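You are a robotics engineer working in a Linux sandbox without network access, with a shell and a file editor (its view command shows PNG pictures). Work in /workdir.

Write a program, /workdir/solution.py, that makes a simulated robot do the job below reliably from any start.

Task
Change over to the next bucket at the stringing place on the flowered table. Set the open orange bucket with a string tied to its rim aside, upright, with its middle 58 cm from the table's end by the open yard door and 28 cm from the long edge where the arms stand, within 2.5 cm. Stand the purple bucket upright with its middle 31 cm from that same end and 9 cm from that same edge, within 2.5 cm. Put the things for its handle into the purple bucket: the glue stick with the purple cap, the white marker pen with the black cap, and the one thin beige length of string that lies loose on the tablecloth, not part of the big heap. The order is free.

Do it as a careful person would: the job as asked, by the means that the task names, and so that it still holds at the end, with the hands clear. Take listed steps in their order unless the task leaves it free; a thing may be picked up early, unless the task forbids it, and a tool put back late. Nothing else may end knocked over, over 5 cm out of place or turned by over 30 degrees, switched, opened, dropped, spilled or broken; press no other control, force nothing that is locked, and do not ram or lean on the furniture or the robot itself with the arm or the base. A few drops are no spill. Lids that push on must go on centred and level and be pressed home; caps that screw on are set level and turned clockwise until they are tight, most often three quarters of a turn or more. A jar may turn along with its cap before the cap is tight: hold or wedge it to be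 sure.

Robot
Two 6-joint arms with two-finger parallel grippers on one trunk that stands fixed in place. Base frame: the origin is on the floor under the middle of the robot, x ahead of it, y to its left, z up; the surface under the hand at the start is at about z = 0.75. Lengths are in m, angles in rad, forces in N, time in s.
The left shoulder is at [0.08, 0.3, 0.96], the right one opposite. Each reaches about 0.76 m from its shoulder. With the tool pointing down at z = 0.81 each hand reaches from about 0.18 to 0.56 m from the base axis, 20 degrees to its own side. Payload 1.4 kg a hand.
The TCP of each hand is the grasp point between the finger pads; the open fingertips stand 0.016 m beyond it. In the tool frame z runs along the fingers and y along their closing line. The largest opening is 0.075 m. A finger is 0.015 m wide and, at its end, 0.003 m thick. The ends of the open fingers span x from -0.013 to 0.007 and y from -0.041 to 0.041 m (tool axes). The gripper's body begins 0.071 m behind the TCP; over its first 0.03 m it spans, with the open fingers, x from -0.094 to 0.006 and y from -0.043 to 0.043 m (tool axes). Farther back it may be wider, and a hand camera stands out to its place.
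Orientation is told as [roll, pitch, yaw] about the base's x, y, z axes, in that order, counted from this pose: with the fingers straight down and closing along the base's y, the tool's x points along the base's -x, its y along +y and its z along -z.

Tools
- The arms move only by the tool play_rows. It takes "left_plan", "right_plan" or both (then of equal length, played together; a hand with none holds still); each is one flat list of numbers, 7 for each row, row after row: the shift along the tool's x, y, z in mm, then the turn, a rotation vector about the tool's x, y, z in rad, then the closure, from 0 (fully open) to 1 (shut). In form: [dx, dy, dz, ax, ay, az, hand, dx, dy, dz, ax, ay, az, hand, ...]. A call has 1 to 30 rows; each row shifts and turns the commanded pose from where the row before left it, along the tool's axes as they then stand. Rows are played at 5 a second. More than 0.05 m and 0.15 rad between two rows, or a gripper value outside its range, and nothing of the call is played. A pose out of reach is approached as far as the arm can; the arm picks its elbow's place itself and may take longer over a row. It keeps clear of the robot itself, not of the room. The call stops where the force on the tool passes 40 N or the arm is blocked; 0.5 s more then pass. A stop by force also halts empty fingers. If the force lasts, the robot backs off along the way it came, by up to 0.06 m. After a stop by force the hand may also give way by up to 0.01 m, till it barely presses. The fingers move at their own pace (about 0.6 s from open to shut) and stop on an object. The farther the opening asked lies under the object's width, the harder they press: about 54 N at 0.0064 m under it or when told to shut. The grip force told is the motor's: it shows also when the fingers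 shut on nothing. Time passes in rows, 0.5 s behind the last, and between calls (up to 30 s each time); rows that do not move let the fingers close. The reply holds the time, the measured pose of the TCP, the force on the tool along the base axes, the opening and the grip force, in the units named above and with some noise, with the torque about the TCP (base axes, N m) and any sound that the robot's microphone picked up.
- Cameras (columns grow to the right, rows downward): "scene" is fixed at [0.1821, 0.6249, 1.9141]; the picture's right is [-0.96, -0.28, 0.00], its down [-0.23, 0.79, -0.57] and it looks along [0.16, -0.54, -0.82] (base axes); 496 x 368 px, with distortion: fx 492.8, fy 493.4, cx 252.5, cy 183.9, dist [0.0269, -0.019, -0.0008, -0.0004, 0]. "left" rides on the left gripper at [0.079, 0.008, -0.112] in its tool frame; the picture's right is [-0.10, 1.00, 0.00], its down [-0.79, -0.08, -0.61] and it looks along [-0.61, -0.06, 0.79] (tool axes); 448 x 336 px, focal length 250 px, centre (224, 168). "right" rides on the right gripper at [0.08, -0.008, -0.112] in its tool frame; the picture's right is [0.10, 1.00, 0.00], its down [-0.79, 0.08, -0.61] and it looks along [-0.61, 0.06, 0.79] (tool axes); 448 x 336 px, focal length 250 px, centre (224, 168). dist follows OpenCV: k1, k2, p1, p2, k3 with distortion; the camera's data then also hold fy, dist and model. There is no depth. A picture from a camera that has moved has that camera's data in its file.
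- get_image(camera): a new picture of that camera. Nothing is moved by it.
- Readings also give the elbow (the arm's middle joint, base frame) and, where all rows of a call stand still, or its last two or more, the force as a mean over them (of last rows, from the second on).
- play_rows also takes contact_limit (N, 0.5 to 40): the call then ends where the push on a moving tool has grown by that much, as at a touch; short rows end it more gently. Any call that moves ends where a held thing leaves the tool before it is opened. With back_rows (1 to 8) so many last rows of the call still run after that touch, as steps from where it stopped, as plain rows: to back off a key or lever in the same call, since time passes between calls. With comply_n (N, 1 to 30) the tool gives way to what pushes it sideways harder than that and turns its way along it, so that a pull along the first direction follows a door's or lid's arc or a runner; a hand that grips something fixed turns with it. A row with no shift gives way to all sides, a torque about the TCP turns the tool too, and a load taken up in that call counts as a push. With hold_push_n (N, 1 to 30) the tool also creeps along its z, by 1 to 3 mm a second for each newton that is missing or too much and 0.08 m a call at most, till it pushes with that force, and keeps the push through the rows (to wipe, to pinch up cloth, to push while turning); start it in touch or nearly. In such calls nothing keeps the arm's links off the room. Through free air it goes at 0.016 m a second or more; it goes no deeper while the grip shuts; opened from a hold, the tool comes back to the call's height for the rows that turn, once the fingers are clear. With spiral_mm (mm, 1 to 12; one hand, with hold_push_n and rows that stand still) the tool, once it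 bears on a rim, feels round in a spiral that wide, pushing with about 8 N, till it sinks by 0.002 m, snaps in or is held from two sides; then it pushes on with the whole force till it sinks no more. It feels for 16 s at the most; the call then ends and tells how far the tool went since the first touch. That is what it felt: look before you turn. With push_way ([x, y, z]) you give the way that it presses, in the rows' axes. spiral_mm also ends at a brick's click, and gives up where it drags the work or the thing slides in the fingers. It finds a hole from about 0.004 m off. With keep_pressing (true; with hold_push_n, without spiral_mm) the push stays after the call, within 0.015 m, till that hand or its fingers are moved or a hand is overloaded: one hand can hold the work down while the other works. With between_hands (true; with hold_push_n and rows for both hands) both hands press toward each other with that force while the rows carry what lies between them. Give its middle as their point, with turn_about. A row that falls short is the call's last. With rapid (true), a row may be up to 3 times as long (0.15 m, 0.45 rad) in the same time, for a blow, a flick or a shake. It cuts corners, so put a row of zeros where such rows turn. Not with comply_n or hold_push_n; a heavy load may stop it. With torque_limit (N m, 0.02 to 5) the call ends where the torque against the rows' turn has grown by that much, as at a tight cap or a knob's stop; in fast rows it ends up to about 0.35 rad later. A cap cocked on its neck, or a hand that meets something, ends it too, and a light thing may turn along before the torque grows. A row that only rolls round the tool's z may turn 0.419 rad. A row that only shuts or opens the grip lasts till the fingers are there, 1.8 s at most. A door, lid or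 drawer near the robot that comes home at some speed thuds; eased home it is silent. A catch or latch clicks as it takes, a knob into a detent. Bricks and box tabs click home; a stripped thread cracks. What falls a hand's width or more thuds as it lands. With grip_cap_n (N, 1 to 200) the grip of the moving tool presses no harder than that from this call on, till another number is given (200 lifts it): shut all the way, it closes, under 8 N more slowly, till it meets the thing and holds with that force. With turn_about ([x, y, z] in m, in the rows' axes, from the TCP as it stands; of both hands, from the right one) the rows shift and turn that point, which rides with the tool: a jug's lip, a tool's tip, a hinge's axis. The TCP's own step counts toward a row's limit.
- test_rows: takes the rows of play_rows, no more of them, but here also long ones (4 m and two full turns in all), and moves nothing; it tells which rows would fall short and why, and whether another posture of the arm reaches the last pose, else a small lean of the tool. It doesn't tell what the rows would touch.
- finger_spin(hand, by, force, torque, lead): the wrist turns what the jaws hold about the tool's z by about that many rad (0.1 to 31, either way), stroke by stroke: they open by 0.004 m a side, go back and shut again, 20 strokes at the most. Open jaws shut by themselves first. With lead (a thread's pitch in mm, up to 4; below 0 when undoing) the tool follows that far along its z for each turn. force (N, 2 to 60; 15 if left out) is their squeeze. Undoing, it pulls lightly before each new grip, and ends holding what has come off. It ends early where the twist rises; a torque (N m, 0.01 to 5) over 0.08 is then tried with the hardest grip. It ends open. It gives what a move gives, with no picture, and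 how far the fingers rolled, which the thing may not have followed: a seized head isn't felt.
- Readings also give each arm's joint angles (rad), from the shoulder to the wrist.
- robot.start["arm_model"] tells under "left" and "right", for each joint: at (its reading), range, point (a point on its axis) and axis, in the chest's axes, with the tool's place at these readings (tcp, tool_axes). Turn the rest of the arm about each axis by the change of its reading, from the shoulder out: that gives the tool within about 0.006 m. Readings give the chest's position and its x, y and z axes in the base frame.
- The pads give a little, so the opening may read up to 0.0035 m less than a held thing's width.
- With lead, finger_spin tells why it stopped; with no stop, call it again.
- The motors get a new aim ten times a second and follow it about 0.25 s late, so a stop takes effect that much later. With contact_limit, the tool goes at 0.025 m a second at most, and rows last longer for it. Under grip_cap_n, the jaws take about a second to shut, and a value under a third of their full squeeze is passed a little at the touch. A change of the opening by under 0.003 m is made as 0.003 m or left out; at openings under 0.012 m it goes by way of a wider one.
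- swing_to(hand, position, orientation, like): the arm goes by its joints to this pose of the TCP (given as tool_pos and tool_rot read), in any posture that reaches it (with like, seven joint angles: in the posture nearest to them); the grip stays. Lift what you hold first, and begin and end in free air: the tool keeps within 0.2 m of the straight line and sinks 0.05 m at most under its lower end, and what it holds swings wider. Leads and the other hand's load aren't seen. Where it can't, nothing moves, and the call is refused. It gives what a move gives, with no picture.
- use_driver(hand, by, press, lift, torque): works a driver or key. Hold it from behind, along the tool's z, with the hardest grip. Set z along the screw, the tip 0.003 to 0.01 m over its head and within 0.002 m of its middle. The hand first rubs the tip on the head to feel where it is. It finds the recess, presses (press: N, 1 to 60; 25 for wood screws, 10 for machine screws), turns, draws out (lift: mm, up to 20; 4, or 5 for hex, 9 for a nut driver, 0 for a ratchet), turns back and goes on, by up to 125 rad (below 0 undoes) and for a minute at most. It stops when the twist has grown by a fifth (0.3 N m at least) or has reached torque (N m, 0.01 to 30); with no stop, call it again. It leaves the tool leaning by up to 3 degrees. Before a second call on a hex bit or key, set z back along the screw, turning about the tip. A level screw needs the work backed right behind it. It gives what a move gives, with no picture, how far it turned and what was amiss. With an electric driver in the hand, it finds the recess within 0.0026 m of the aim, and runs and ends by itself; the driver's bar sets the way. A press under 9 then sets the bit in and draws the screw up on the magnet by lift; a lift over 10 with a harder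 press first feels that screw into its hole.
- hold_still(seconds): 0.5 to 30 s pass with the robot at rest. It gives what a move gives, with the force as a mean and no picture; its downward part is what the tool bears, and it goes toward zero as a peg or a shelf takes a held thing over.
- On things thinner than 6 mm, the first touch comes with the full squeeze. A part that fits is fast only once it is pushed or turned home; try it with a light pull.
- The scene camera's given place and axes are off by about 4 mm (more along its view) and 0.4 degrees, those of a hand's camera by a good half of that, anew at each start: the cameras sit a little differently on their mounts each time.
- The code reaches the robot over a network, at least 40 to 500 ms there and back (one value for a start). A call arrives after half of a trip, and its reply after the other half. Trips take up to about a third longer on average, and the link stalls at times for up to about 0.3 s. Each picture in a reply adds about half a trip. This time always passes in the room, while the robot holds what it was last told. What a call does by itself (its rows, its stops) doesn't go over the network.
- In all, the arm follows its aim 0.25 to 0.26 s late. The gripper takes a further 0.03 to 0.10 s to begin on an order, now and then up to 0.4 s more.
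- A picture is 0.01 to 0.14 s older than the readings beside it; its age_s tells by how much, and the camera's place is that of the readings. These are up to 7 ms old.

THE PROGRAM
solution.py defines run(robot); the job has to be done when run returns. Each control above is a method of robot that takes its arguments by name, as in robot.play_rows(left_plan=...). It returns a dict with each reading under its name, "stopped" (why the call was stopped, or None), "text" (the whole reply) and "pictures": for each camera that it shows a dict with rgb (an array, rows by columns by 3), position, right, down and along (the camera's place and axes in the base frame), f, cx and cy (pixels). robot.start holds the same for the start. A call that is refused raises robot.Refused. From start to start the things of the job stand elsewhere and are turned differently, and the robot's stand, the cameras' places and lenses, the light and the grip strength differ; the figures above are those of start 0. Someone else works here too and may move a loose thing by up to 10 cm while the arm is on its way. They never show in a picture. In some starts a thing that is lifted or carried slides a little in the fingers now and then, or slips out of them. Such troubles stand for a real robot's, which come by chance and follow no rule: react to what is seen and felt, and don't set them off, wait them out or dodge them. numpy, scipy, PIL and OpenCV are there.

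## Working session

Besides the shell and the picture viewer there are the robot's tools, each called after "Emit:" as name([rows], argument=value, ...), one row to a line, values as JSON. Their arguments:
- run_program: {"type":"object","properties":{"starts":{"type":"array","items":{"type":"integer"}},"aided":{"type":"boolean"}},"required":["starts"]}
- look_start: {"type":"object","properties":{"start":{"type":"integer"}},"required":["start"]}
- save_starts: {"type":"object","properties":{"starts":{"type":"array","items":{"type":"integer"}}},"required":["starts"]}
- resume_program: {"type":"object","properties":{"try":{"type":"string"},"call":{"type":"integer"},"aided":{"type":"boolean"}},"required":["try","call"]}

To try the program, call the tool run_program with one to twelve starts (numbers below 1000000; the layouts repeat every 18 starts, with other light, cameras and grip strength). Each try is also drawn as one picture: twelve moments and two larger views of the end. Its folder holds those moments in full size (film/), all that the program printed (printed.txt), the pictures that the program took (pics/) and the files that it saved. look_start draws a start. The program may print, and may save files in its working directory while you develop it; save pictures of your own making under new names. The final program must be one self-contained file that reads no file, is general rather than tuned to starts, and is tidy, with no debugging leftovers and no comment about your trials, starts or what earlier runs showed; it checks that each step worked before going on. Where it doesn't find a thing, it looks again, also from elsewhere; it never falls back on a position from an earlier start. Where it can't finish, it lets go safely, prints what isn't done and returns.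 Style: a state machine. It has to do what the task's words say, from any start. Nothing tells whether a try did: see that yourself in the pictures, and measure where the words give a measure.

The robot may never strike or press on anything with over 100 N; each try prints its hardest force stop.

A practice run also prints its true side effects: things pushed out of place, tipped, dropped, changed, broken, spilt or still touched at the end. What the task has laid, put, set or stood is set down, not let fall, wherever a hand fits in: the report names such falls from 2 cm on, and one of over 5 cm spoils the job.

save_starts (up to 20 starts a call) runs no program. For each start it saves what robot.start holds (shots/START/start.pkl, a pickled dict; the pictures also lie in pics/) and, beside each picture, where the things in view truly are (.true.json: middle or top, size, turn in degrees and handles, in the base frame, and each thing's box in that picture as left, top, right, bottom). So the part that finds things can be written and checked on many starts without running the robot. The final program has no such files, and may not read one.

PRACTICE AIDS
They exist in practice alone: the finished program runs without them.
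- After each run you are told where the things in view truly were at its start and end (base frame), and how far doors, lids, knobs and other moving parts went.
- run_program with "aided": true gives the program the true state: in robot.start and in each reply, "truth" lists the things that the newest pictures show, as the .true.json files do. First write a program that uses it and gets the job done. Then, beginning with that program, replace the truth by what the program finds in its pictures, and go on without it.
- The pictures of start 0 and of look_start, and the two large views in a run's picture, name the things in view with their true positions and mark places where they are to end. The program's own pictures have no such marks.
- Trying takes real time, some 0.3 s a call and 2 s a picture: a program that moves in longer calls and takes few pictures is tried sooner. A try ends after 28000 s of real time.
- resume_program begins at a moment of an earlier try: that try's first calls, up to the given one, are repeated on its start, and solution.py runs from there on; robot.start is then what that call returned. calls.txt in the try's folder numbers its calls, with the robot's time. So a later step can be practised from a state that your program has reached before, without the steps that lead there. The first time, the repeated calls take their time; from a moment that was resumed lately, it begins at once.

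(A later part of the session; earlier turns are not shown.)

Emit:
run_program(starts=[748,749,750,751,752,753,754,755,756,757,758,759])

```text
start 748: the program ran to its end; ended at 387 s after 217 calls; force stops 0; side effects: none; picture: runs/054_start748/film.png
truly, at the start (base frame, m): paper bucket with a string middle [0.315, 0.01, 0.826], turned -66.0 degrees; work table top [0.5, -0.19, 0.75], turned -90.0 degrees; paper bucket middle [0.49, 0.05, 0.825], turned -90.0 degrees; glue stick middle [0.218, -0.2, 0.798], turned 66.0 degrees; marker pen middle [0.281, -0.129, 0.759], turned 180.0 degrees; stray string middle [0.287, 0.321, 0.751]; string offcut middle [0.401, -0.31, 0.791]; bundle string middle [0.355, -0.274, 0.781]; bundle string middle [0.359, -0.271, 0.779]; bundle string middle [0.361, -0.268, 0.779]; bundle string middle [0.351, -0.277, 0.779]; bundle string middle [0.359, -0.266, 0.779]; bundle string middle [0.351, -0.273, 0.78]; bundle string middle [0.364, -0.266, 0.777]; bundle string middle [0.347, -0.283, 0.78]; bundle string middle [0.353, -0.277, 0.778]
truly, at the end (base frame, m): paper bucket with a string middle [0.483, -0.143, 0.826], turned -104.0 degrees; work table top [0.5, -0.19, 0.75], turned -90.0 degrees; paper bucket middle [0.293, 0.133, 0.825], turned -69.0 degrees; glue stick middle [0.268, 0.104, 0.807], turned 113.0 degrees; marker pen middle [0.32, 0.145, 0.816], turned -161.0 degrees; stray string middle [0.296, 0.173, 0.76]; string offcut middle [0.262, -0.403, 0.782]; long loose string middle [0.352, -0.414, 0.803]; string heap middle [0.354, -0.412, 0.773]; tumbler middle [0.29, -0.73, 0.796], turned -90.0 degrees; bundle string middle [0.345, -0.285, 0.78]; bundle string middle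 [0.347, -0.285, 0.779]; bundle string middle [0.347, -0.283, 0.78]; bundle string middle [0.341, -0.282, 0.778]; bundle string middle [0.343, -0.277, 0.779]; bundle string middle [0.348, -0.276, 0.78]
The job is done.

start 749: the program ran to its end; ended at 445 s after 204 calls; force stops 0; side effects: none; picture: runs/054_start749/film.png
truly, at the start (base frame, m): paper bucket with a string middle [0.415, -0.04, 0.826], turned -66.0 degrees; work table top [0.6, -0.24, 0.75], turned -90.0 degrees; paper bucket middle [0.59, 0.0, 0.825], turned -90.0 degrees; glue stick middle [0.367, -0.235, 0.798], turned -98.0 degrees; marker pen middle [0.37, -0.18, 0.759], turned 0.0 degrees; stray string middle [0.387, 0.271, 0.751]; bundle string middle [0.443, -0.327, 0.779]; bundle string middle [0.448, -0.326, 0.78]; bundle string middle [0.441, -0.332, 0.778]; bundle string middle [0.445, -0.335, 0.78]; bundle string middle [0.451, -0.323, 0.78]; bundle string middle [0.447, -0.333, 0.78]; bundle string middle [0.451, -0.327, 0.779]; bundle string middle [0.455, -0.324, 0.781]; bundle string middle [0.447, -0.335, 0.779]; bundle string middle [0.449, -0.326, 0.777]
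truly, at the end (base frame, m): paper bucket with a string middle [0.578, -0.192, 0.826], turned -91.0 degrees; paper bucket middle [0.394, 0.076, 0.825], turned -70.0 degrees; glue stick middle [0.353, 0.087, 0.807], turned -38.0 degrees; marker pen middle [0.397, 0.074, 0.78], turned 66.0 degrees; stray string middle [0.359, 0.086, 0.759]; string offcut middle [0.362, -0.453, 0.782]; long loose string middle [0.452, -0.464, 0.803]; string offcut middle [0.376, -0.363, 0.766]; string heap middle [0.454, -0.462, 0.773]; bundle string middle [0.445, -0.335, 0.78]; bundle string middle [0.441, -0.332, 0.778]; bundle string middle [0.447, -0.335, 0.779]; bundle string middle [0.447, -0.333, 0.78]; bundle string middle [0.443, -0.327, 0.779]; bundle string middle [0.448, -0.326, 0.78]; bundle string middle [0.451, -0.327, 0.779]
The job is done.

start 750: the program ran to its end; ended at 452 s after 253 calls; force stops 0; side effects: none; picture: runs/054_start750/film.png
truly, at the start (base frame, m): paper bucket with a string middle [0.365, -0.09, 0.826], turned -66.0 degrees; work table top [0.55, -0.29, 0.75], turned -90.0 degrees; paper bucket middle [0.54, -0.05, 0.825], turned -90.0 degrees; glue stick middle [0.292, -0.302, 0.798], turned 155.0 degrees; marker pen middle [0.32, -0.23, 0.759], turned 0.0 degrees; stray string middle [0.337, 0.221, 0.751]; bundle string middle [0.409, -0.366, 0.779]; bundle string middle [0.411, -0.368, 0.779]; bundle string middle [0.414, -0.366, 0.777]; bundle string middle [0.401, -0.373, 0.78]; bundle string middle [0.41, -0.367, 0.777]; bundle string middle [0.409, -0.371, 0.779]; bundle string middle [0.405, -0.374, 0.781]; bundle string middle [0.404, -0.372, 0.779]; bundle string middle [0.398, -0.376, 0.78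]; bundle string middle [0.405, -0.371, 0.777]
truly, at the end (base frame, m): paper bucket with a string middle [0.525, -0.229, 0.826], turned -92.0 degrees; paper bucket middle [0.34, 0.034, 0.825], turned -69.0 degrees; glue stick middle [0.341, -0.005, 0.807], turned 159.0 degrees; marker pen middle [0.341, 0.031, 0.78], turned 2.0 degrees; stray string middle [0.356, 0.058, 0.759]; string offcut middle [0.312, -0.503, 0.782]; long loose string middle [0.402, -0.514, 0.803]; string offcut middle [0.326, -0.413, 0.766]; string heap middle [0.404, -0.512, 0.773]; bundle string middle [0.395, -0.385, 0.78]; bundle string middle [0.391, -0.382, 0.778]; bundle string middle [0.397, -0.385, 0.779]; bundle string middle [0.397, -0.383, 0.78]; bundle string middle [0.393, -0.377, 0.779]; bundle string middle [0.398, -0.376, 0.78]; bundle string middle [0.401, -0.377, 0.779]
The job is done.

start 751: the program ran to its end; ended at 460 s after 241 calls; force stops 0; side effects: none; picture: runs/054_start751/film.png
truly, at the start (base frame, m): paper bucket with a string middle [0.365, 0.01, 0.826], turned -66.0 degrees; paper bucket middle [0.54, 0.05, 0.825], turned -90.0 degrees; glue stick middle [0.262, -0.205, 0.798], turned 159.0 degrees; marker pen middle [0.32, -0.13, 0.759], turned 0.0 degrees; stray string middle [0.337, 0.321, 0.751]; bundle string middle [0.395, -0.285, 0.78]; bundle string middle [0.397, -0.283, 0.78]; bundle string middle [0.397, -0.285, 0.779]; bundle string middle [0.398, -0.276, 0.78]; bundle string middle [0.405, -0.274, 0.781]; bundle string middle [0.401, -0.277, 0.779]; bundle string middle [0.393, -0.277, 0.779]; bundle string middle [0.401, -0.273, 0.78]; string offcut middle [0.451, -0.31, 0.791]; bundle string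 middle [0.391, -0.282, 0.778]; bundle string middle [0.403, -0.277, 0.778]
truly, at the end (base frame, m): paper bucket with a string middle [0.532, -0.146, 0.826], turned -93.0 degrees; paper bucket middle [0.336, 0.133, 0.825], turned -89.0 degrees; glue stick middle [0.359, 0.126, 0.771], turned -35.0 degrees; marker pen middle [0.34, 0.14, 0.785], turned -21.0 degrees; stray string middle [0.314, 0.163, 0.76]; string offcut middle [0.312, -0.403, 0.782]; long loose string middle [0.402, -0.414, 0.803]; string heap middle [0.404, -0.412, 0.773]; string offcut middle [0.326, -0.313, 0.766]; tumbler middle [0.34, -0.73, 0.796], turned -90.0 degrees; bundle string middle [0.395, -0.285, 0.78]; bundle string middle [0.397, -0.285, 0.779]; bundle string middle [0.391, -0.282, 0.778]; bundle string middle [0.397, -0.283, 0.78]; bundle string middle [0.393, -0.277, 0.779]; bundle string middle [0.398, -0.276, 0.78]
The job is done.

start 752: the program ran to its end; ended at 769 s after 342 calls; force stops 0; side effects: none; picture: runs/054_start752/film.png
truly, at the start (base frame, m): paper bucket with a string middle [0.365, 0.01, 0.826], turned -66.0 degrees; work table top [0.55, -0.19, 0.75], turned -90.0 degrees; paper bucket middle [0.54, 0.05, 0.825], turned -90.0 degrees; glue stick middle [0.299, -0.176, 0.798], turned -173.0 degrees; marker pen middle [0.32, -0.13, 0.759], turned 0.0 degrees; stray string middle [0.337, 0.321, 0.751]; bundle string middle [0.395, -0.285, 0.78]; bundle string middle [0.397, -0.283, 0.78]; bundle string middle [0.397, -0.285, 0.779]; bundle string middle [0.398, -0.276, 0.78]; bundle string middle [0.405, -0.274, 0.781]; string offcut middle [0.451, -0.31, 0.791]; bundle string middle [0.401, -0.277, 0.779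]; bundle string middle [0.393, -0.277, 0.779]; bundle string middle [0.401, -0.273, 0.78]; bundle string middle [0.391, -0.282, 0.778]
truly, at the end (base frame, m): paper bucket with a string middle [0.532, -0.138, 0.826], turned -93.0 degrees; work table top [0.55, -0.19, 0.75], turned -90.0 degrees; paper bucket middle [0.342, 0.131, 0.825], turned -69.0 degrees; glue stick middle [0.308, 0.126, 0.807], turned -102.0 degrees; marker pen middle [0.32, -0.13, 0.759], turned 0.0 degrees; stray string middle [0.309, 0.135, 0.759]; string offcut middle [0.312, -0.403, 0.782]; long loose string middle [0.402, -0.414, 0.803]; string heap middle [0.404, -0.412, 0.773]; string offcut middle [0.326, -0.313, 0.766]; tumbler middle [0.34, -0.73, 0.796], turned -90.0 degrees; bundle string middle [0.395, -0.285, 0.78]; bundle string middle [0.391, -0.282, 0.778]; bundle string middle [0.397, -0.285, 0.779]; bundle string middle [0.397, -0.283, 0.78]; bundle string middle [0.393, -0.277, 0.779]
GRIP_ITEM: the fingers met something above the marker pen
GRIP_ITEM: the fingers met something above the marker pen
GRIP_ITEM: the fingers met something above the marker pen
GRIP_ITEM: the fingers met something above the marker pen
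GRIP_ITEM: the fingers met something above the marker pen
GRIP_ITEM: the fingers met something above the marker pen
GRIP_ITEM: the fingers met something above the marker pen
GRIP_ITEM: the fingers met something above the marker pen
Not done: the marker pen is not in the purple bucket.

start 753: the program ran to its end; ended at 461 s after 218 calls; force stops 0; side effects: none; picture: runs/054_start753/film.png
truly, at the start (base frame, m): paper bucket with a string middle [0.365, -0.04, 0.826], turned -66.0 degrees; work table top [0.55, -0.24, 0.75], turned -90.0 degrees; paper bucket middle [0.54, 0.0, 0.825], turned -90.0 degrees; glue stick middle [0.282, -0.258, 0.798], turned 45.0 degrees; marker pen middle [0.32, -0.18, 0.759], turned 0.0 degrees; stray string middle [0.337, 0.271, 0.751]; bundle string middle [0.405, -0.324, 0.781]; bundle string middle [0.401, -0.323, 0.78]; bundle string middle [0.398, -0.326, 0.78]; bundle string middle [0.409, -0.316, 0.779]; bundle string middle [0.411, -0.318, 0.779]; bundle string middle [0.409, -0.321, 0.779]; bundle string middle [0.401, -0.327, 0.779]; bundle string middle [0.404, -0.322, 0.779]; bundle string middle [0.393, -0.327, 0.779]; bundle string middle [0.397, -0.333, 0.78]
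truly, at the end (base frame, m): paper bucket with a string middle [0.528, -0.193, 0.826], turned -93.0 degrees; work table top [0.55, -0.24, 0.75], turned -90.0 degrees; paper bucket middle [0.346, 0.079, 0.825], turned -69.0 degrees; glue stick middle [0.316, 0.045, 0.809], turned 155.0 degrees; marker pen middle [0.347, 0.08, 0.781], turned -5.0 degrees; stray string middle [0.313, 0.072, 0.76]; string offcut middle [0.312, -0.453, 0.782]; long loose string middle [0.402, -0.464, 0.803]; string heap middle [0.404, -0.462, 0.773]; string offcut middle [0.326, -0.363, 0.766]; bundle string middle [0.395, -0.335, 0.78]; bundle string middle [0.391, -0.332, 0.778]; bundle string middle [0.397, -0.335, 0.779]; bundle string middle [0.397, -0.333, 0.78]; bundle string middle [0.393, -0.327, 0.779]; bundle string middle [0.398, -0.326, 0.78]
The job is done.

start 754: the program ran to its end; ended at 515 s after 264 calls; force stops 0; side effects: none; picture: runs/054_start754/film.png
truly, at the start (base frame, m): paper bucket with a string middle [0.415, -0.09, 0.826], turned -66.0 degrees; work table top [0.6, -0.29, 0.75], turned -90.0 degrees; paper bucket middle [0.59, -0.05, 0.825], turned -90.0 degrees; glue stick middle [0.359, -0.276, 0.798], turned -110.0 degrees; marker pen middle [0.37, -0.23, 0.759], turned 0.0 degrees; stray string middle [0.387, 0.221, 0.751]; bundle string middle [0.443, -0.377, 0.779]; bundle string middle [0.451, -0.373, 0.78]; bundle string middle [0.448, -0.376, 0.78]; string offcut middle [0.443, -0.326, 0.755]; bundle string middle [0.459, -0.366, 0.779]; bundle string middle [0.454, -0.372, 0.779]; bundle string middle [0.455, -0.374, 0.781]; bundle string middle [0.461, -0.368, 0.779]; bundle string middle [0.451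, -0.377, 0.779]; bundle string middle [0.455, -0.371, 0.777]
truly, at the end (base frame, m): paper bucket with a string middle [0.579, -0.237, 0.826], turned -100.0 degrees; paper bucket middle [0.387, 0.03, 0.825], turned -69.0 degrees; glue stick middle [0.351, 0.038, 0.807], turned -39.0 degrees; marker pen middle [0.39, 0.03, 0.78], turned 75.0 degrees; stray string middle [0.355, 0.038, 0.76]; string offcut middle [0.362, -0.503, 0.782]; string offcut middle [0.376, -0.413, 0.766]; long loose string middle [0.452, -0.514, 0.803]; string heap middle [0.454, -0.512, 0.773]; bundle string middle [0.445, -0.385, 0.78]; bundle string middle [0.441, -0.382, 0.778]; bundle string middle [0.447, -0.385, 0.779]; bundle string middle [0.447, -0.383, 0.78]; bundle string middle [0.443, -0.377, 0.779]; bundle string middle [0.447, -0.376, 0.78]; bundle string middle [0.451, -0.377, 0.779]
The job is done.

start 755: the program ran to its end; ended at 420 s after 200 calls; force stops 0; side effects: none; picture: runs/054_start755/film.png
truly, at the start (base frame, m): paper bucket with a string middle [0.415, -0.04, 0.826], turned -66.0 degrees; work table top [0.6, -0.24, 0.75], turned -90.0 degrees; paper bucket middle [0.59, 0.0, 0.825], turned -90.0 degrees; glue stick middle [0.368, -0.291, 0.798], turned 14.0 degrees; marker pen middle [0.37, -0.18, 0.759], turned 0.0 degrees; stray string middle [0.387, 0.271, 0.751]; bundle string middle [0.443, -0.327, 0.779]; bundle string middle [0.448, -0.326, 0.78]; bundle string middle [0.441, -0.332, 0.778]; bundle string middle [0.451, -0.323, 0.78]; bundle string middle [0.445, -0.335, 0.78]; bundle string middle [0.447, -0.333, 0.78]; bundle string middle [0.451, -0.327, 0.779]; bundle string middle [0.455, -0.324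, 0.781]; bundle string middle [0.447, -0.335, 0.779]; bundle string middle [0.449, -0.326, 0.777]
truly, at the end (base frame, m): paper bucket with a string middle [0.579, -0.185, 0.826], turned -91.0 degrees; paper bucket middle [0.381, 0.089, 0.825], turned -66.0 degrees; glue stick middle [0.34, 0.096, 0.807], turned 95.0 degrees; marker pen middle [0.385, 0.085, 0.78], turned 56.0 degrees; stray string middle [0.348, 0.094, 0.759]; string offcut middle [0.362, -0.453, 0.782]; long loose string middle [0.452, -0.464, 0.803]; string offcut middle [0.376, -0.363, 0.766]; string heap middle [0.454, -0.462, 0.773]; bundle string middle [0.445, -0.335, 0.78]; bundle string middle [0.441, -0.332, 0.778]; bundle string middle [0.447, -0.335, 0.779]; bundle string middle [0.447, -0.333, 0.78]; bundle string middle [0.443, -0.327, 0.779]; bundle string middle [0.448, -0.326, 0.78]; bundle string middle [0.451, -0.327, 0.779]
The job is done.

start 756: the program ran to its end; ended at 514 s after 303 calls; force stops 0; side effects: none; picture: runs/054_start756/film.png
truly, at the start (base frame, m): paper bucket with a string middle [0.4, -0.092, 0.826], turned -94.0 degrees; work table top [0.6, -0.29, 0.75], turned -90.0 degrees; paper bucket middle [0.59, -0.05, 0.825], turned -90.0 degrees; glue stick middle [0.374, -0.281, 0.798], turned 112.0 degrees; marker pen middle [0.37, -0.23, 0.759], turned 0.0 degrees; stray string middle [0.387, 0.221, 0.751]; bundle string middle [0.451, -0.373, 0.78]; bundle string middle [0.443, -0.377, 0.779]; bundle string middle [0.448, -0.376, 0.78]; bundle string middle [0.459, -0.366, 0.779]; bundle string middle [0.455, -0.374, 0.781]; bundle string middle [0.454, -0.372, 0.779]; string offcut middle [0.443, -0.326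, 0.755]; bundle string middle [0.461, -0.368, 0.779]; bundle string middle [0.451, -0.377, 0.779]; bundle string middle [0.455, -0.371, 0.777]
truly, at the end (base frame, m): paper bucket with a string middle [0.582, -0.24, 0.826], turned -120.0 degrees; work table top [0.6, -0.29, 0.75], turned -90.0 degrees; paper bucket middle [0.389, 0.028, 0.825], turned -71.0 degrees; glue stick middle [0.352, 0.037, 0.807], turned -170.0 degrees; marker pen middle [0.391, 0.027, 0.78], turned 58.0 degrees; stray string middle [0.345, 0.035, 0.766]; string offcut middle [0.362, -0.503, 0.782]; string offcut middle [0.376, -0.413, 0.766]; long loose string middle [0.452, -0.514, 0.803]; string heap middle [0.454, -0.512, 0.773]; bundle string middle [0.445, -0.385, 0.78]; bundle string middle [0.441, -0.382, 0.778]; bundle string middle [0.447, -0.385, 0.779]; bundle string middle [0.447, -0.383, 0.78]; bundle string middle [0.443, -0.377, 0.779]; bundle string middle [0.448, -0.376, 0.78]
GRIP_ITEM: the loose string still lies on the table
The job is done.

start 757: the program ran to its end; ended at 429 s after 232 calls; force stops 0; side effects: none; picture: runs/054_start757/film.png
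truly, at the start (base frame, m): paper bucket with a string middle [0.295, 0.01, 0.826], turned 177.0 degrees; work table top [0.5, -0.19, 0.75], turned -90.0 degrees; paper bucket middle [0.49, 0.05, 0.825], turned -90.0 degrees; glue stick middle [0.263, -0.231, 0.798], turned 174.0 degrees; marker pen middle [0.27, -0.13, 0.759], turned 0.0 degrees; stray string middle [0.287, 0.321, 0.751]; string offcut middle [0.401, -0.31, 0.791]; bundle string middle [0.355, -0.274, 0.781]; bundle string middle [0.359, -0.271, 0.779]; bundle string middle [0.361, -0.268, 0.779]; bundle string middle [0.351, -0.277, 0.779]; bundle string middle [0.351, -0.273, 0.78]; bundle string middle [0.347, -0.283, 0.78]; bundle string middle [0.359, -0.266, 0.779]; bundle string middle [0.364, -0.266, 0.777]; bundle string middle [0.353, -0.277, 0.778]
truly, at the end (base frame, m): paper bucket with a string middle [0.473, -0.14, 0.826], turned 142.0 degrees; work table top [0.5, -0.19, 0.75], turned -90.0 degrees; paper bucket middle [0.282, 0.136, 0.825], turned -68.0 degrees; glue stick middle [0.274, 0.103, 0.807], turned -30.0 degrees; marker pen middle [0.283, 0.133, 0.78], turned 20.0 degrees; stray string middle [0.289, 0.17, 0.764]; long loose string middle [0.352, -0.414, 0.803]; string offcut middle [0.262, -0.403, 0.782]; string heap middle [0.354, -0.412, 0.773]; string offcut middle [0.276, -0.313, 0.766]; tumbler middle [0.29, -0.73, 0.796], turned -90.0 degrees; string offcut middle [0.401, -0.31, 0.791]; bundle string middle [0.345, -0.285, 0.78]; bundle string middle [0.347, -0.285, 0.779]; bundle string middle [0.347, -0.283, 0.78]; bundle string middle [0.341, -0.282, 0.778]
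The job is done.

start 758: the program ran to its end; ended at 464 s after 199 calls; force stops 0; side effects: none; picture: runs/054_start758/film.png
truly, at the start (base frame, m): paper bucket with a string middle [0.415, -0.04, 0.826], turned -66.0 degrees; work table top [0.6, -0.24, 0.75], turned -90.0 degrees; paper bucket middle [0.59, 0.0, 0.825], turned -90.0 degrees; glue stick middle [0.355, -0.25, 0.798], turned -126.0 degrees; marker pen middle [0.37, -0.18, 0.759], turned 0.0 degrees; stray string middle [0.387, 0.271, 0.751]; bundle string middle [0.443, -0.327, 0.779]; bundle string middle [0.448, -0.326, 0.78]; bundle string middle [0.451, -0.323, 0.78]; bundle string middle [0.441, -0.332, 0.778]; bundle string middle [0.445, -0.335, 0.78]; bundle string middle [0.447, -0.333, 0.78]; bundle string middle [0.451, -0.327, 0.779]; bundle string middle [0.455, -0.324, 0.781]; bundle string middle [0.449, -0.326, 0.777]; bundle string middle [0.447, -0.335, 0.779]
truly, at the end (base frame, m): paper bucket with a string middle [0.579, -0.186, 0.826], turned -92.0 degrees; paper bucket middle [0.389, 0.078, 0.825], turned -72.0 degrees; glue stick middle [0.351, 0.081, 0.808], turned -66.0 degrees; marker pen middle [0.39, 0.076, 0.78], turned 55.0 degrees; stray string middle [0.359, 0.075, 0.76]; string offcut middle [0.362, -0.453, 0.782]; long loose string middle [0.452, -0.464, 0.803]; string offcut middle [0.376, -0.363, 0.766]; string heap middle [0.454, -0.462, 0.773]; bundle string middle [0.445, -0.335, 0.78]; bundle string middle [0.441, -0.332, 0.778]; bundle string middle [0.447, -0.335, 0.779]; bundle string middle [0.443, -0.327, 0.779]; bundle string middle [0.448, -0.326, 0.78]; bundle string middle [0.451, -0.327, 0.779];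 bundle string middle [0.451, -0.323, 0.78]
The job is done.

start 759: the program ran to its end; ended at 479 s after 246 calls; force stops 0; side effects: none; picture: runs/054_start759/film.png
truly, at the start (base frame, m): paper bucket with a string middle [0.315, 0.01, 0.826], turned -66.0 degrees; work table top [0.5, -0.19, 0.75], turned -90.0 degrees; paper bucket middle [0.49, 0.05, 0.825], turned -90.0 degrees; glue stick middle [0.282, -0.235, 0.798], turned 49.0 degrees; marker pen middle [0.27, -0.13, 0.759], turned 0.0 degrees; stray string middle [0.287, 0.321, 0.751]; string offcut middle [0.401, -0.31, 0.791]; bundle string middle [0.355, -0.274, 0.781]; bundle string middle [0.359, -0.271, 0.779]; bundle string middle [0.361, -0.268, 0.779]; bundle string middle [0.359, -0.266, 0.779]; bundle string middle [0.364, -0.266, 0.777]; bundle string middle [0.351, -0.277, 0.779]; bundle string middle [0.351, -0.273, 0.78]; bundle string middle [0.353, -0.277, 0.778]; bundle string middle [0.347, -0.283, 0.78]
truly, at the end (base frame, m): paper bucket with a string middle [0.479, -0.143, 0.826], turned -111.0 degrees; paper bucket middle [0.292, 0.131, 0.825], turned -67.0 degrees; glue stick middle [0.275, 0.102, 0.807], turned 171.0 degrees; marker pen middle [0.293, 0.13, 0.781], turned -14.0 degrees; stray string middle [0.257, 0.147, 0.76]; string offcut middle [0.262, -0.403, 0.782]; long loose string middle [0.352, -0.414, 0.803]; string heap middle [0.354, -0.412, 0.773]; string offcut middle [0.276, -0.313, 0.766]; tumbler middle [0.29, -0.73, 0.796], turned -90.0 degrees; bundle string middle [0.345, -0.285, 0.78]; string offcut middle [0.401, -0.31, 0.791]; bundle string middle [0.347, -0.285, 0.779]; bundle string middle [0.347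, -0.283, 0.78]; bundle string middle [0.341, -0.282, 0.778]; bundle string middle [0.343, -0.277, 0.779]
The job is done.
```

View /workdir/runs/054_start752/film.png

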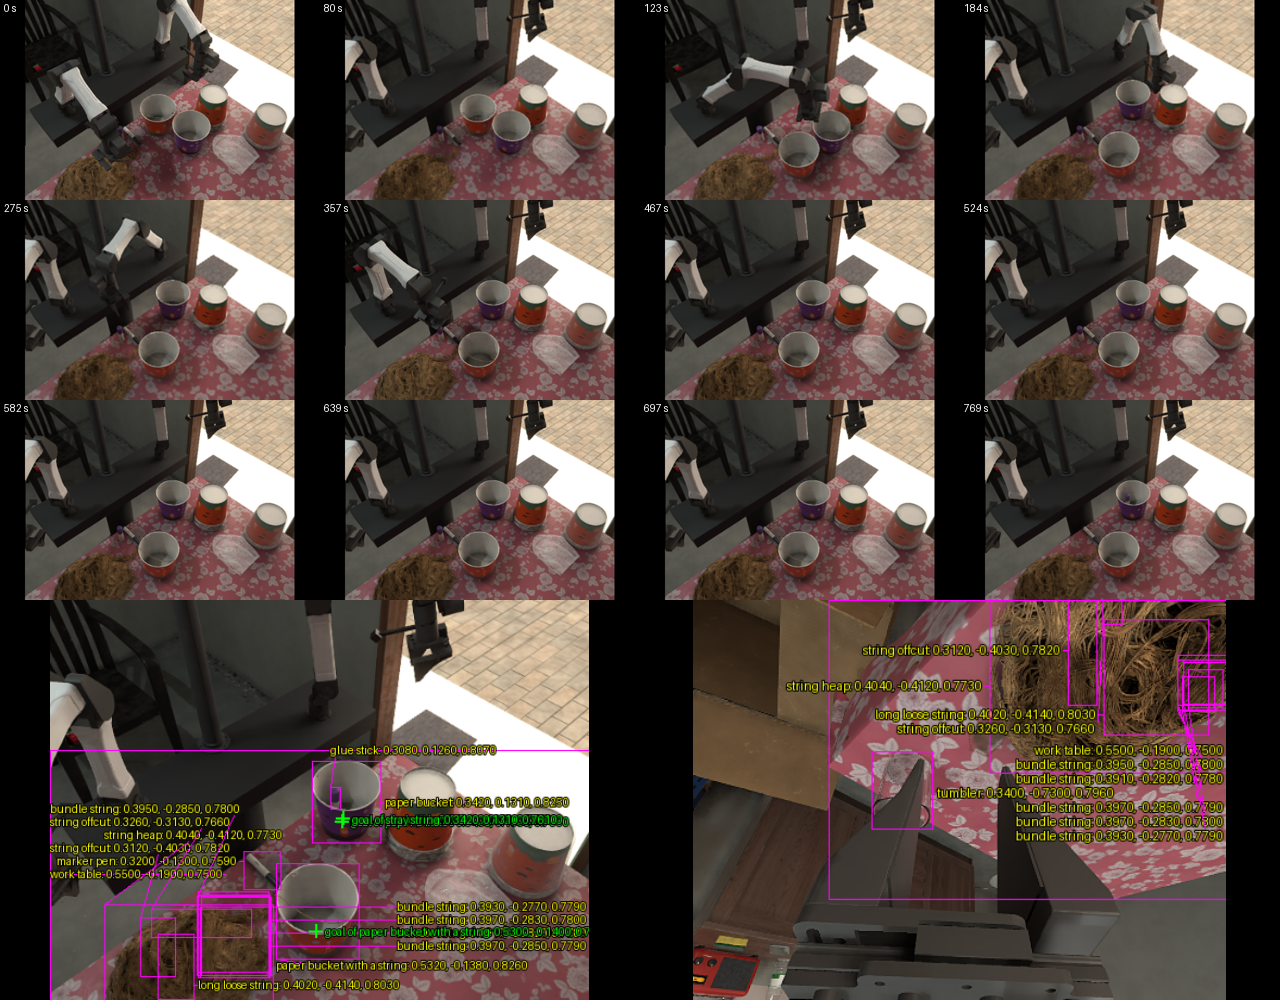

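```bash
cd /workdir && cat dev/p5_job.py
```

```text
# ----------------------------------------------------------------------------- state machine

class State(Enum):
    SURVEY = auto()
    CHOOSE = auto()
    REACH_BUCKET = auto()
    GRIP_BUCKET = auto()
    CARRY_BUCKET = auto()
    SET_BUCKET_DOWN = auto()
    FIND_ITEM = auto()
    REACH_ITEM = auto()
    GRIP_ITEM = auto()
    CARRY_ITEM = auto()
    STOW_ITEM = auto()
    CHECK_ITEM = auto()
    RECOVER = auto()
    INSPECT = auto()
    FINISH = auto()
    DONE = auto()


class Job:
    """Each state is the method of its name; it checks its own work and returns the next state."""

    MAX_SURVEYS = 2
    MAX_ATTEMPTS = 8
    MAX_STEPS = 260
    WELL_PLACED = 0.011
    HOVER = 0.06

    # Side, x, y and yaw in degrees of the first looks along the table; the later ones are spares.
    SURVEY_VIEWS = (('right', 0.38, -0.33, 65), ('right', 0.39, -0.13, -70),
                    ('left', 0.29, 0.27, 0), ('left', 0.37, 0.21, 85), ('left', 0.43, 0.22, 25),
                    ('left', 0.4, 0.2, -75), ('right', 0.42, -0.1, 30),
                    ('left', 0.44, 0.3, 60), ('left', 0.34, 0.15, 60), ('left', 0.4, 0.42, 90))

    def __init__(self, robot):
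        self.link = Link(robot)
        self.arms = [Arm(self.link, side) for side in ('left', 'right')]
        self.room = Room()
        self.surveys, self.surveyed = 0, False
        self.arm = self.thing = None
        self.plan = NO_PLAN
        self.holding = False
        self.cleared = Counter()
        self.set_down = {}
        self.pickup = self.lost = None
        self.released = NO_SPHERES
        self.may_carry_on = False
        self.grip_cost = 0.0

    def run(self):
        state, steps = State.SURVEY, 0
        while state is not State.DONE:
            steps += 1
            if steps > self.MAX_STEPS and state is State.CHOOSE:
                state = State.FINISH
            try:
                state = getattr(self, state.name.lower())()
            except SETBACKS as setback:
                print(f'{state.name}: {setback}')
                failed_again = state is State.RECOVER or steps > self.MAX_STEPS
                state = State.FINISH if failed_again else State.RECOVER

    # Moving about and looking.

    def use(self, arm):
        """Lets one arm work, with the other one out of its way."""
        if self.arm not in (None, arm):
            self.arm.travel(self.arm.rest, self.room.obstacles())
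        self.arm = arm

    def look(self):
        picture = self.arm.look(self.room.cloth)
        return picture, self.room.find_buckets(picture)

    def views_of(self, target, count, height=RIM_Z + 0.035):
        """Pictures of the target from different sides, each with the buckets that it shows."""
        eyes = []
        for _ in range(count):
            arms = [self.arm] if self.holding else self.arms
            plan = plan_view(arms, self.room, target, eyes, height)
            if not plan.arm:
                return
            self.use(plan.arm)
            self.arm.travel(plan.poses, self.room.obstacles())
            if not self.holding:
                self.arm.set_gap(FULL_GAP)
            picture, buckets = self.look()
            eyes.append(picture.eye)
            yield picture, buckets

    def overview(self):
        self.use(None)
        picture = self.link.picture('scene')
        return picture, self.room.find_buckets(picture)

    def glance(self):
        """The buckets that the scene camera sees past the arms."""
        return self.room.find_buckets(self.link.picture('scene'))

    def confirm(self, bucket):
        """Whether the bucket shows to the scene camera, or else in a look at where it was."""
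        return bucket in self.glance() or any(
            bucket in buckets for _, buckets in self.views_of(bucket.centre, 2))

    def search(self, near):
        """Pictures of where a thing was, then of the whole table, nearest parts first."""
        if near is not None:
            yield from self.views_of(near, 2)
        yield self.overview()
        spots = [self.room.table.point(place)
                 for place in zip(*combinations((0.07, 0.22, 0.38), np.arange(0.1, 0.95, 0.16)))]
        origin = self.room.table.point(PURPLE_PLACE) if near is None else near
        for spot in sorted(spots, key=lambda spot: apart(spot, origin)):
            yield from self.views_of(spot, 1, TABLE_Z + STACK_HEIGHT + 0.035)

    def find_bucket(self, bucket):
        near = None if bucket.centre is None else at_height(bucket.centre, RIM_Z - 0.05)
        bucket.missing = True
        if not any(bucket in buckets for _, buckets in self.search(near)):
            bucket.attempts = self.MAX_ATTEMPTS
            raise Setback(f'the {bucket.name} is not seen standing on the table')

    def begin(self, thing):
        self.thing = thing
        thing.attempts += 1
        return State.REACH_BUCKET if isinstance(thing, Bucket) else State.FIND_ITEM

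    def may_try(self, thing):
        return thing.attempts < self.MAX_ATTEMPTS

    # What to do next.

    def survey(self):
        room = self.room
        self.surveys += 1
        for arm in self.arms:
            arm.follow([arm.raised(arm.pose, place_of(arm.rest)[2])], 0.03)
            arm.travel(arm.rest, room.obstacles())
        room.study(self.link.picture('scene'))
        pictures = []
        for number, (side, x, y, yaw) in enumerate(self.SURVEY_VIEWS):
            if number >= 5 and room.table.corner is not None and all(
                    bucket.centre is not None for bucket in room.buckets):
                break
            self.use(next(arm for arm in self.arms if arm.side == side))
            view = make_pose((x, y, TABLE_Z + 0.245), attitude(np.radians(yaw)))
            self.arm.travel(self.arm.raised(view, 0.0), room.obstacles())
            picture = self.arm.look(room.cloth)
            if self.arm.calibration.done:
                room.study(picture)
                pictures.append(picture)
        if room.table.corner is None:
            raise Setback("the table's corner is not seen")
        room.heap.fit(room.table)
        for bucket in room.buckets:
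            if bucket.centre is None:
                self.find_bucket(bucket)
            bucket.attempts = 0
        for item in room.items:
            for picture in pictures:
                if item.find(picture, room):
                    break
        self.surveyed = True
        return State.CHOOSE

    def choose(self):
        """First both buckets are moved, then the items fetched, then the buckets set exactly."""
        room = self.room
        if not self.surveyed:
            return State.SURVEY if self.surveys < self.MAX_SURVEYS else State.FINISH
        astray = [bucket for bucket in room.buckets
                  if room.miss(bucket) > self.WELL_PLACED and self.may_try(bucket)]
        for bucket in astray:
            if bucket not in self.set_down or apart(bucket.centre, self.set_down[bucket]) > 0.03:
                return self.begin(bucket)
        for item in room.items:
            if item not in room.stowed and self.may_try(item):
                return self.begin(item)
        if astray:
            return self.begin(min(astray, key=lambda bucket: bucket.attempts))
        return State.INSPECT

    def grip_among(self, item, *things):
        """The best grip at the item if only these of the things that can be moved were there."""
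        room = self.room
        obstacles = room.obstacles(*room.items, *room.buckets) + list(things)
        return plan_grip(self.arms, room, item, obstacles)

    def space_to_leave(self, bucket):
        """Spheres round what the bucket would hinder: grips at items, the purple bucket's way."""
        room, spheres = self.room, [NO_SPHERES]
        at_place = bucket.moved_to(room.table.point(bucket.place))
        for item in filter(self.may_try, room.loose_items()):
            free = self.grip_among(item)
            if self.grip_among(item, bucket, at_place).cost > free.cost + 1.2:
                poses = column_above(free.poses, (0.0, 0.04, 0.08))
                spheres.append(free.arm.spheres(poses, item.gap).reshape(-1, 4))
        if bucket is room.orange and room.purple not in self.set_down:
            way = np.linspace(room.purple.centre, room.table.point(PURPLE_PLACE), 8)
            spheres.append(spheres_at(at_height(way, RIM_Z), BUCKET_RIM - 0.015))
        return np.concatenate(spheres)

    # Moving a bucket.

    def reach_bucket(self):
        room, bucket = self.room, self.thing
        keep_free, steady = self.space_to_leave(bucket), False
        for looks in range(5):
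            way = plan_way(room, bucket, keep_free)
            self.plan = NO_PLAN if way is None else plan_carry(self.arms, room, bucket, way)
            if not self.plan.arm or apart(way[0], way[-1]) < 0.005:
                self.set_down[bucket] = bucket.centre
                raise Setback(f'there is no clear way for the {bucket.name}')
            hover = shifted(self.plan.poses[0], self.HOVER * UP)
            if looks and self.is_at(hover):
                return State.GRIP_BUCKET
            self.use(self.plan.arm)
            self.arm.travel(hover, room.obstacles())
            self.arm.set_gap(bucket.gap)
            expected = bucket.centre
            if not looks:
                self.glance()
            seen = bucket in self.look()[1]
            if steady and apart(bucket.centre, expected) < 0.008:
                return State.GRIP_BUCKET
            if not seen:
                self.find_bucket(bucket)
            steady = apart(bucket.centre, expected) < 0.02
        raise Setback(f'the {bucket.name} does not stay in its place')

    def is_at(self, pose):
        miss = difference(self.plan.arm.pose, pose)
        return self.arm is self.plan.arm and norm(miss[:3]) < 0.03 and norm(miss[3:]) < 0.3

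    def grip_bucket(self):
        arm, grip = self.arm, self.plan.poses[0]
        arm.follow([shifted(grip, 0.045 * UP)])
        arm.settle(shifted(grip, 0.042 * UP), 0.004)
        if arm.feel_down(place_of(grip)[2], 0.003) > 0.012:
            raise Setback(f'the fingers met something above the {self.thing.name}')
        arm.settle(grip, 0.003)
        self.close_on_thing(grip)
        return State.CARRY_BUCKET

    def close_on_thing(self, grip):
        self.arm.set_gap(0.0)
        self.holding, self.pickup, self.may_carry_on = True, grip, False
        self.check_hold()

    def has_hold(self):
        """The opening tells whether a bucket or a stick is between the fingers."""
        return self.holding and self.arm.gap >= self.thing.least_gap

    def check_hold(self):
        if not self.has_hold():
            raise Setback(f'the {self.thing.name} is not between the fingers')

    def carry_bucket(self):
        arm, bucket = self.arm, self.thing
        poses = shifted(self.plan.poses, bucket.LIFT * UP)
        grip_to_centre = carried(np.linalg.inv(arm.pose), bucket.centre[None])
        try:
            arm.follow(poses[:1], 0.012)
            arm.settle(poses[0], 0.008)
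            self.check_hold()
            arm.follow(poses[1:], 0.02)
            self.check_hold()
        finally:
            bucket.centre = at_height(carried(arm.pose, grip_to_centre)[0], TABLE_Z)
        return State.SET_BUCKET_DOWN

    def set_bucket_down(self):
        arm, bucket, end = self.arm, self.thing, self.plan.poses[-1]
        arm.follow([shifted(end, 0.018 * UP)], 0.01)
        arm.settle(shifted(end, 0.018 * UP), 0.003)
        arm.feel_down(place_of(end)[2], 0.008)
        self.let_go(bucket.gap)
        arm.follow([shifted(end, self.HOVER * UP)], 0.015)
        if bucket not in self.look()[1]:
            self.find_bucket(bucket)
        self.set_down[bucket] = bucket.centre
        return State.CHOOSE

    def let_go(self, gap):
        if self.holding and isinstance(self.thing, Item):
            self.thing.let_go_at = at_height(place_of(self.arm.pose), TABLE_Z)
        self.arm.set_gap(gap)
        self.holding, self.arm.load = False, NO_SPHERES

    # Fetching an item.

    def find_item(self):
        room, item = self.room, self.thing
        near = item.let_go_at if item.centre is None else item.centre
        may_be_inside = (item.centre is None and near is not None
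                         and apart(near, room.purple.centre) < 0.17)
        item.centre = None
        for picture, buckets in self.search(near):
            if item.find(picture, room):
                if norm(item.centre - picture.eye) < 0.42 or any(
                        item.find(closer, room) for closer, _ in self.views_of(item.centre, 1)):
                    for bucket in room.buckets:
                        if bucket not in buckets and apart(bucket.centre, item.centre) < 0.27:
                            self.confirm(bucket)
                    return State.REACH_ITEM
                item.centre = None
            if (may_be_inside and not picture.is_overview and room.purple in buckets
                    and room.find_in_bucket(item, picture)):
                return State.CHOOSE
        item.attempts += self.MAX_ATTEMPTS // 2
        raise Setback(f'the {item.name} is not seen on the table')

    def hindrance(self, item):
        """A bucket or another item that had better be taken out of the way of the item's grip."""
        room = self.room
        sticks = [other for other in room.loose_items() if other not in (item, room.string)]
        for others, staying in ((room.buckets, ()), (sticks, room.buckets)):
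            free = self.grip_among(item, *staying)
            for other in filter(self.may_try, others):
                if (self.cleared[item, other] < 2
                        and self.grip_among(item, other, *staying).cost > free.cost + 2.0):
                    self.cleared[item, other] += 1
                    return other
        return None

    def reach_item(self):
        room, item = self.room, self.thing
        for looks in range(4):
            inertia = 4.0 if looks else 0.5
            self.plan = plan_grip(self.arms, room, item, room.obstacles(item), inertia)
            hover = self.plan.arm and shifted(self.plan.poses, self.HOVER * UP)
            if looks and self.plan.arm and self.is_at(hover):
                return State.GRIP_ITEM
            other = self.hindrance(item)
            if other is not None:
                return self.begin(other)
            if not self.plan.arm:
                raise Setback(f'there is no room to grip the {item.name}')
            self.use(self.plan.arm)
            self.arm.travel(shifted(hover, 0.0 if item.upright else 0.04 * UP), room.obstacles())
            self.arm.set_gap(item.gap)
            picture, _ = self.look()
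            if not item.find(picture, room, partly=True):
                item.failed_grips.append(self.plan.poses)
                raise Setback(f'the {item.name} is not where it was seen')
            if not item.upright:
                self.arm.follow([hover])
        raise Setback(f'the {item.name} does not stay in its place')

    def grip_item(self):
        arm, item, room, grip = self.arm, self.thing, self.room, self.plan.poses
        near = shifted(grip, (0.04 if item.upright else 0.025) * UP)
        arm.follow([near], 0.015)
        arm.settle(near)
        if arm.feel_down(place_of(grip)[2], 0.002 if item.upright else 0.018) > 0.012:
            raise Setback(f'the fingers met something above the {item.name}')
        if item.upright:
            arm.settle(grip)
        elif item is room.string:
            arm.set_gap(0.014)
            arm.press(8.0)
        self.close_on_thing(grip)
        arm.load = item.load(make_pose(at_height(place_of(arm.pose), place_of(grip)[2]),
                                       axes_of(arm.pose)))
        lift = max(0.045, TABLE_Z - lowest(carried(grip, arm.load)))
        arm.follow([shifted(grip, 0.045 * UP), arm.raised(grip, place_of(grip)[2] + lift)], 0.012)
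        self.check_hold()
        if item is room.string and item.stayed_behind(self.look()[0], room, place_of(grip)):
            raise Setback(f'the {item.name} still lies on the table')
        item.centre, self.may_carry_on, self.grip_cost = None, True, min(self.plan.cost, 11)
        return State.CARRY_ITEM

    def carry_item(self):
        arm, item, room = self.arm, self.thing, self.room
        confirmed = False
        for _ in range(4):
            self.plan = plan_release(arm, item, room)
            if self.plan.cost > max(8, self.grip_cost + 2) + 3 * len(item.failed_grips):
                self.may_carry_on = False
                raise Setback(f'the {item.name} can not be set into the bucket as it is held')
            arm.travel(self.plan.poses[0], room.obstacles(), 0.025)
            self.check_hold()
            if confirmed:
                return State.STOW_ITEM
            expected = room.purple.centre
            if not (room.purple in self.look()[1] or self.confirm(room.purple)):
                self.may_carry_on, self.lost = False, room.purple
                raise Setback('the purple bucket is not where it was seen')
            confirmed = apart(room.purple.centre, expected) < 0.02
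        raise Setback('the purple bucket does not stay in its place')

    def stow_item(self):
        arm, item, room = self.arm, self.thing, self.room
        above, inside, release = self.plan.poses
        arm.settle(above, 0.005)
        arm.follow([inside], 0.012)
        arm.settle(inside, 0.003)
        arm.follow([shifted(release, 0.025 * UP)], 0.01)
        arm.settle(shifted(release, 0.025 * UP), 0.003)
        solid = isinstance(item, Stick)
        height = arm.feel_down(place_of(release)[2], 0.015 if solid else 0.003)
        if height > 0.02:
            room.snags.append(lower_end(carried(arm.pose, arm.load)) - room.purple.centre)
            raise Setback(f'the {item.name} met something above the floor of the bucket')
        if solid and height > -0.015:
            arm.press(2.5)
        self.check_hold()
        self.released = carried(arm.pose, arm.load) if solid else NO_SPHERES
        self.let_go(arm.gap + 0.014)
        arm.follow([inside, shifted(inside, 0.05 * UP)], 0.012)
        return State.CHECK_ITEM

    def check_item(self):
        room, item = self.room, self.thing
        for picture, buckets in self.views_of(at_height(room.purple.centre, FLOOR_Z), 3):
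            if room.purple in buckets and room.find_in_bucket(item, picture, self.released):
                return State.CHOOSE
        raise Setback(f'the {item.name} is not seen in the bucket')

    # After a setback, and at the end.

    def put_down(self):
        """Sets down what the hand still holds: a bucket where it is, an item near where it was."""
        arm, thing = self.arm, self.thing
        if self.has_hold():
            if not isinstance(thing, Bucket):
                spot = plan_put_back(arm, self.room, thing, self.pickup)
                arm.travel(shifted(spot, self.HOVER * UP), self.room.obstacles(thing), 0.025)
            arm.feel_down(place_of(self.pickup)[2], 0.006)
        self.let_go(max(arm.gap + 0.014, 0.03))

    def recover(self):
        arm, thing = self.arm, self.thing
        if arm is None:
            return State.CHOOSE
        if self.has_hold() and self.may_carry_on:
            self.may_carry_on = False
            return State.CARRY_ITEM
        if self.holding and not isinstance(thing, Bucket):
            thing.failed_grips.append(self.pickup)
        self.put_down()
        arm.follow([arm.raised(arm.pose, min(place_of(arm.pose)[2] + 0.08, RIM_Z + 0.06))], 0.015)
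        self.overview()
        lost, self.lost = self.lost or thing, None
        if isinstance(lost, Bucket) and self.may_try(lost):
            self.find_bucket(lost)
        return State.CHOOSE

    def inspect(self):
        """A last look at both buckets, with the hands clear."""
        room = self.room
        _, seen = self.overview()
        for bucket in room.buckets:
            if bucket not in seen and self.may_try(bucket):
                self.find_bucket(bucket)
        if any(room.miss(bucket) > 1.5 * self.WELL_PLACED and self.may_try(bucket)
               for bucket in room.buckets):
            return State.CHOOSE
        return State.FINISH

    def finish(self):
        room = self.room
        try:
            if self.holding:
                self.put_down()
            self.use(None)
        except SETBACKS as setback:
            print(f'The arm stays where it is: {setback}')
        undone = [f'the {item.name} is not in the purple bucket'
                  for item in room.items if item not in room.stowed]
        undone += [f'the {bucket.name} is not at its place' for bucket in room.buckets
                   if room.table.corner is None or bucket.centre is None
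                   or room.miss(bucket) > PLACE_TOLERANCE]
        print('Not done: ' + '; '.join(undone) + '.' if undone else 'The job is done.')
        return State.DONE


def run(robot):
    Job(robot).run()
```

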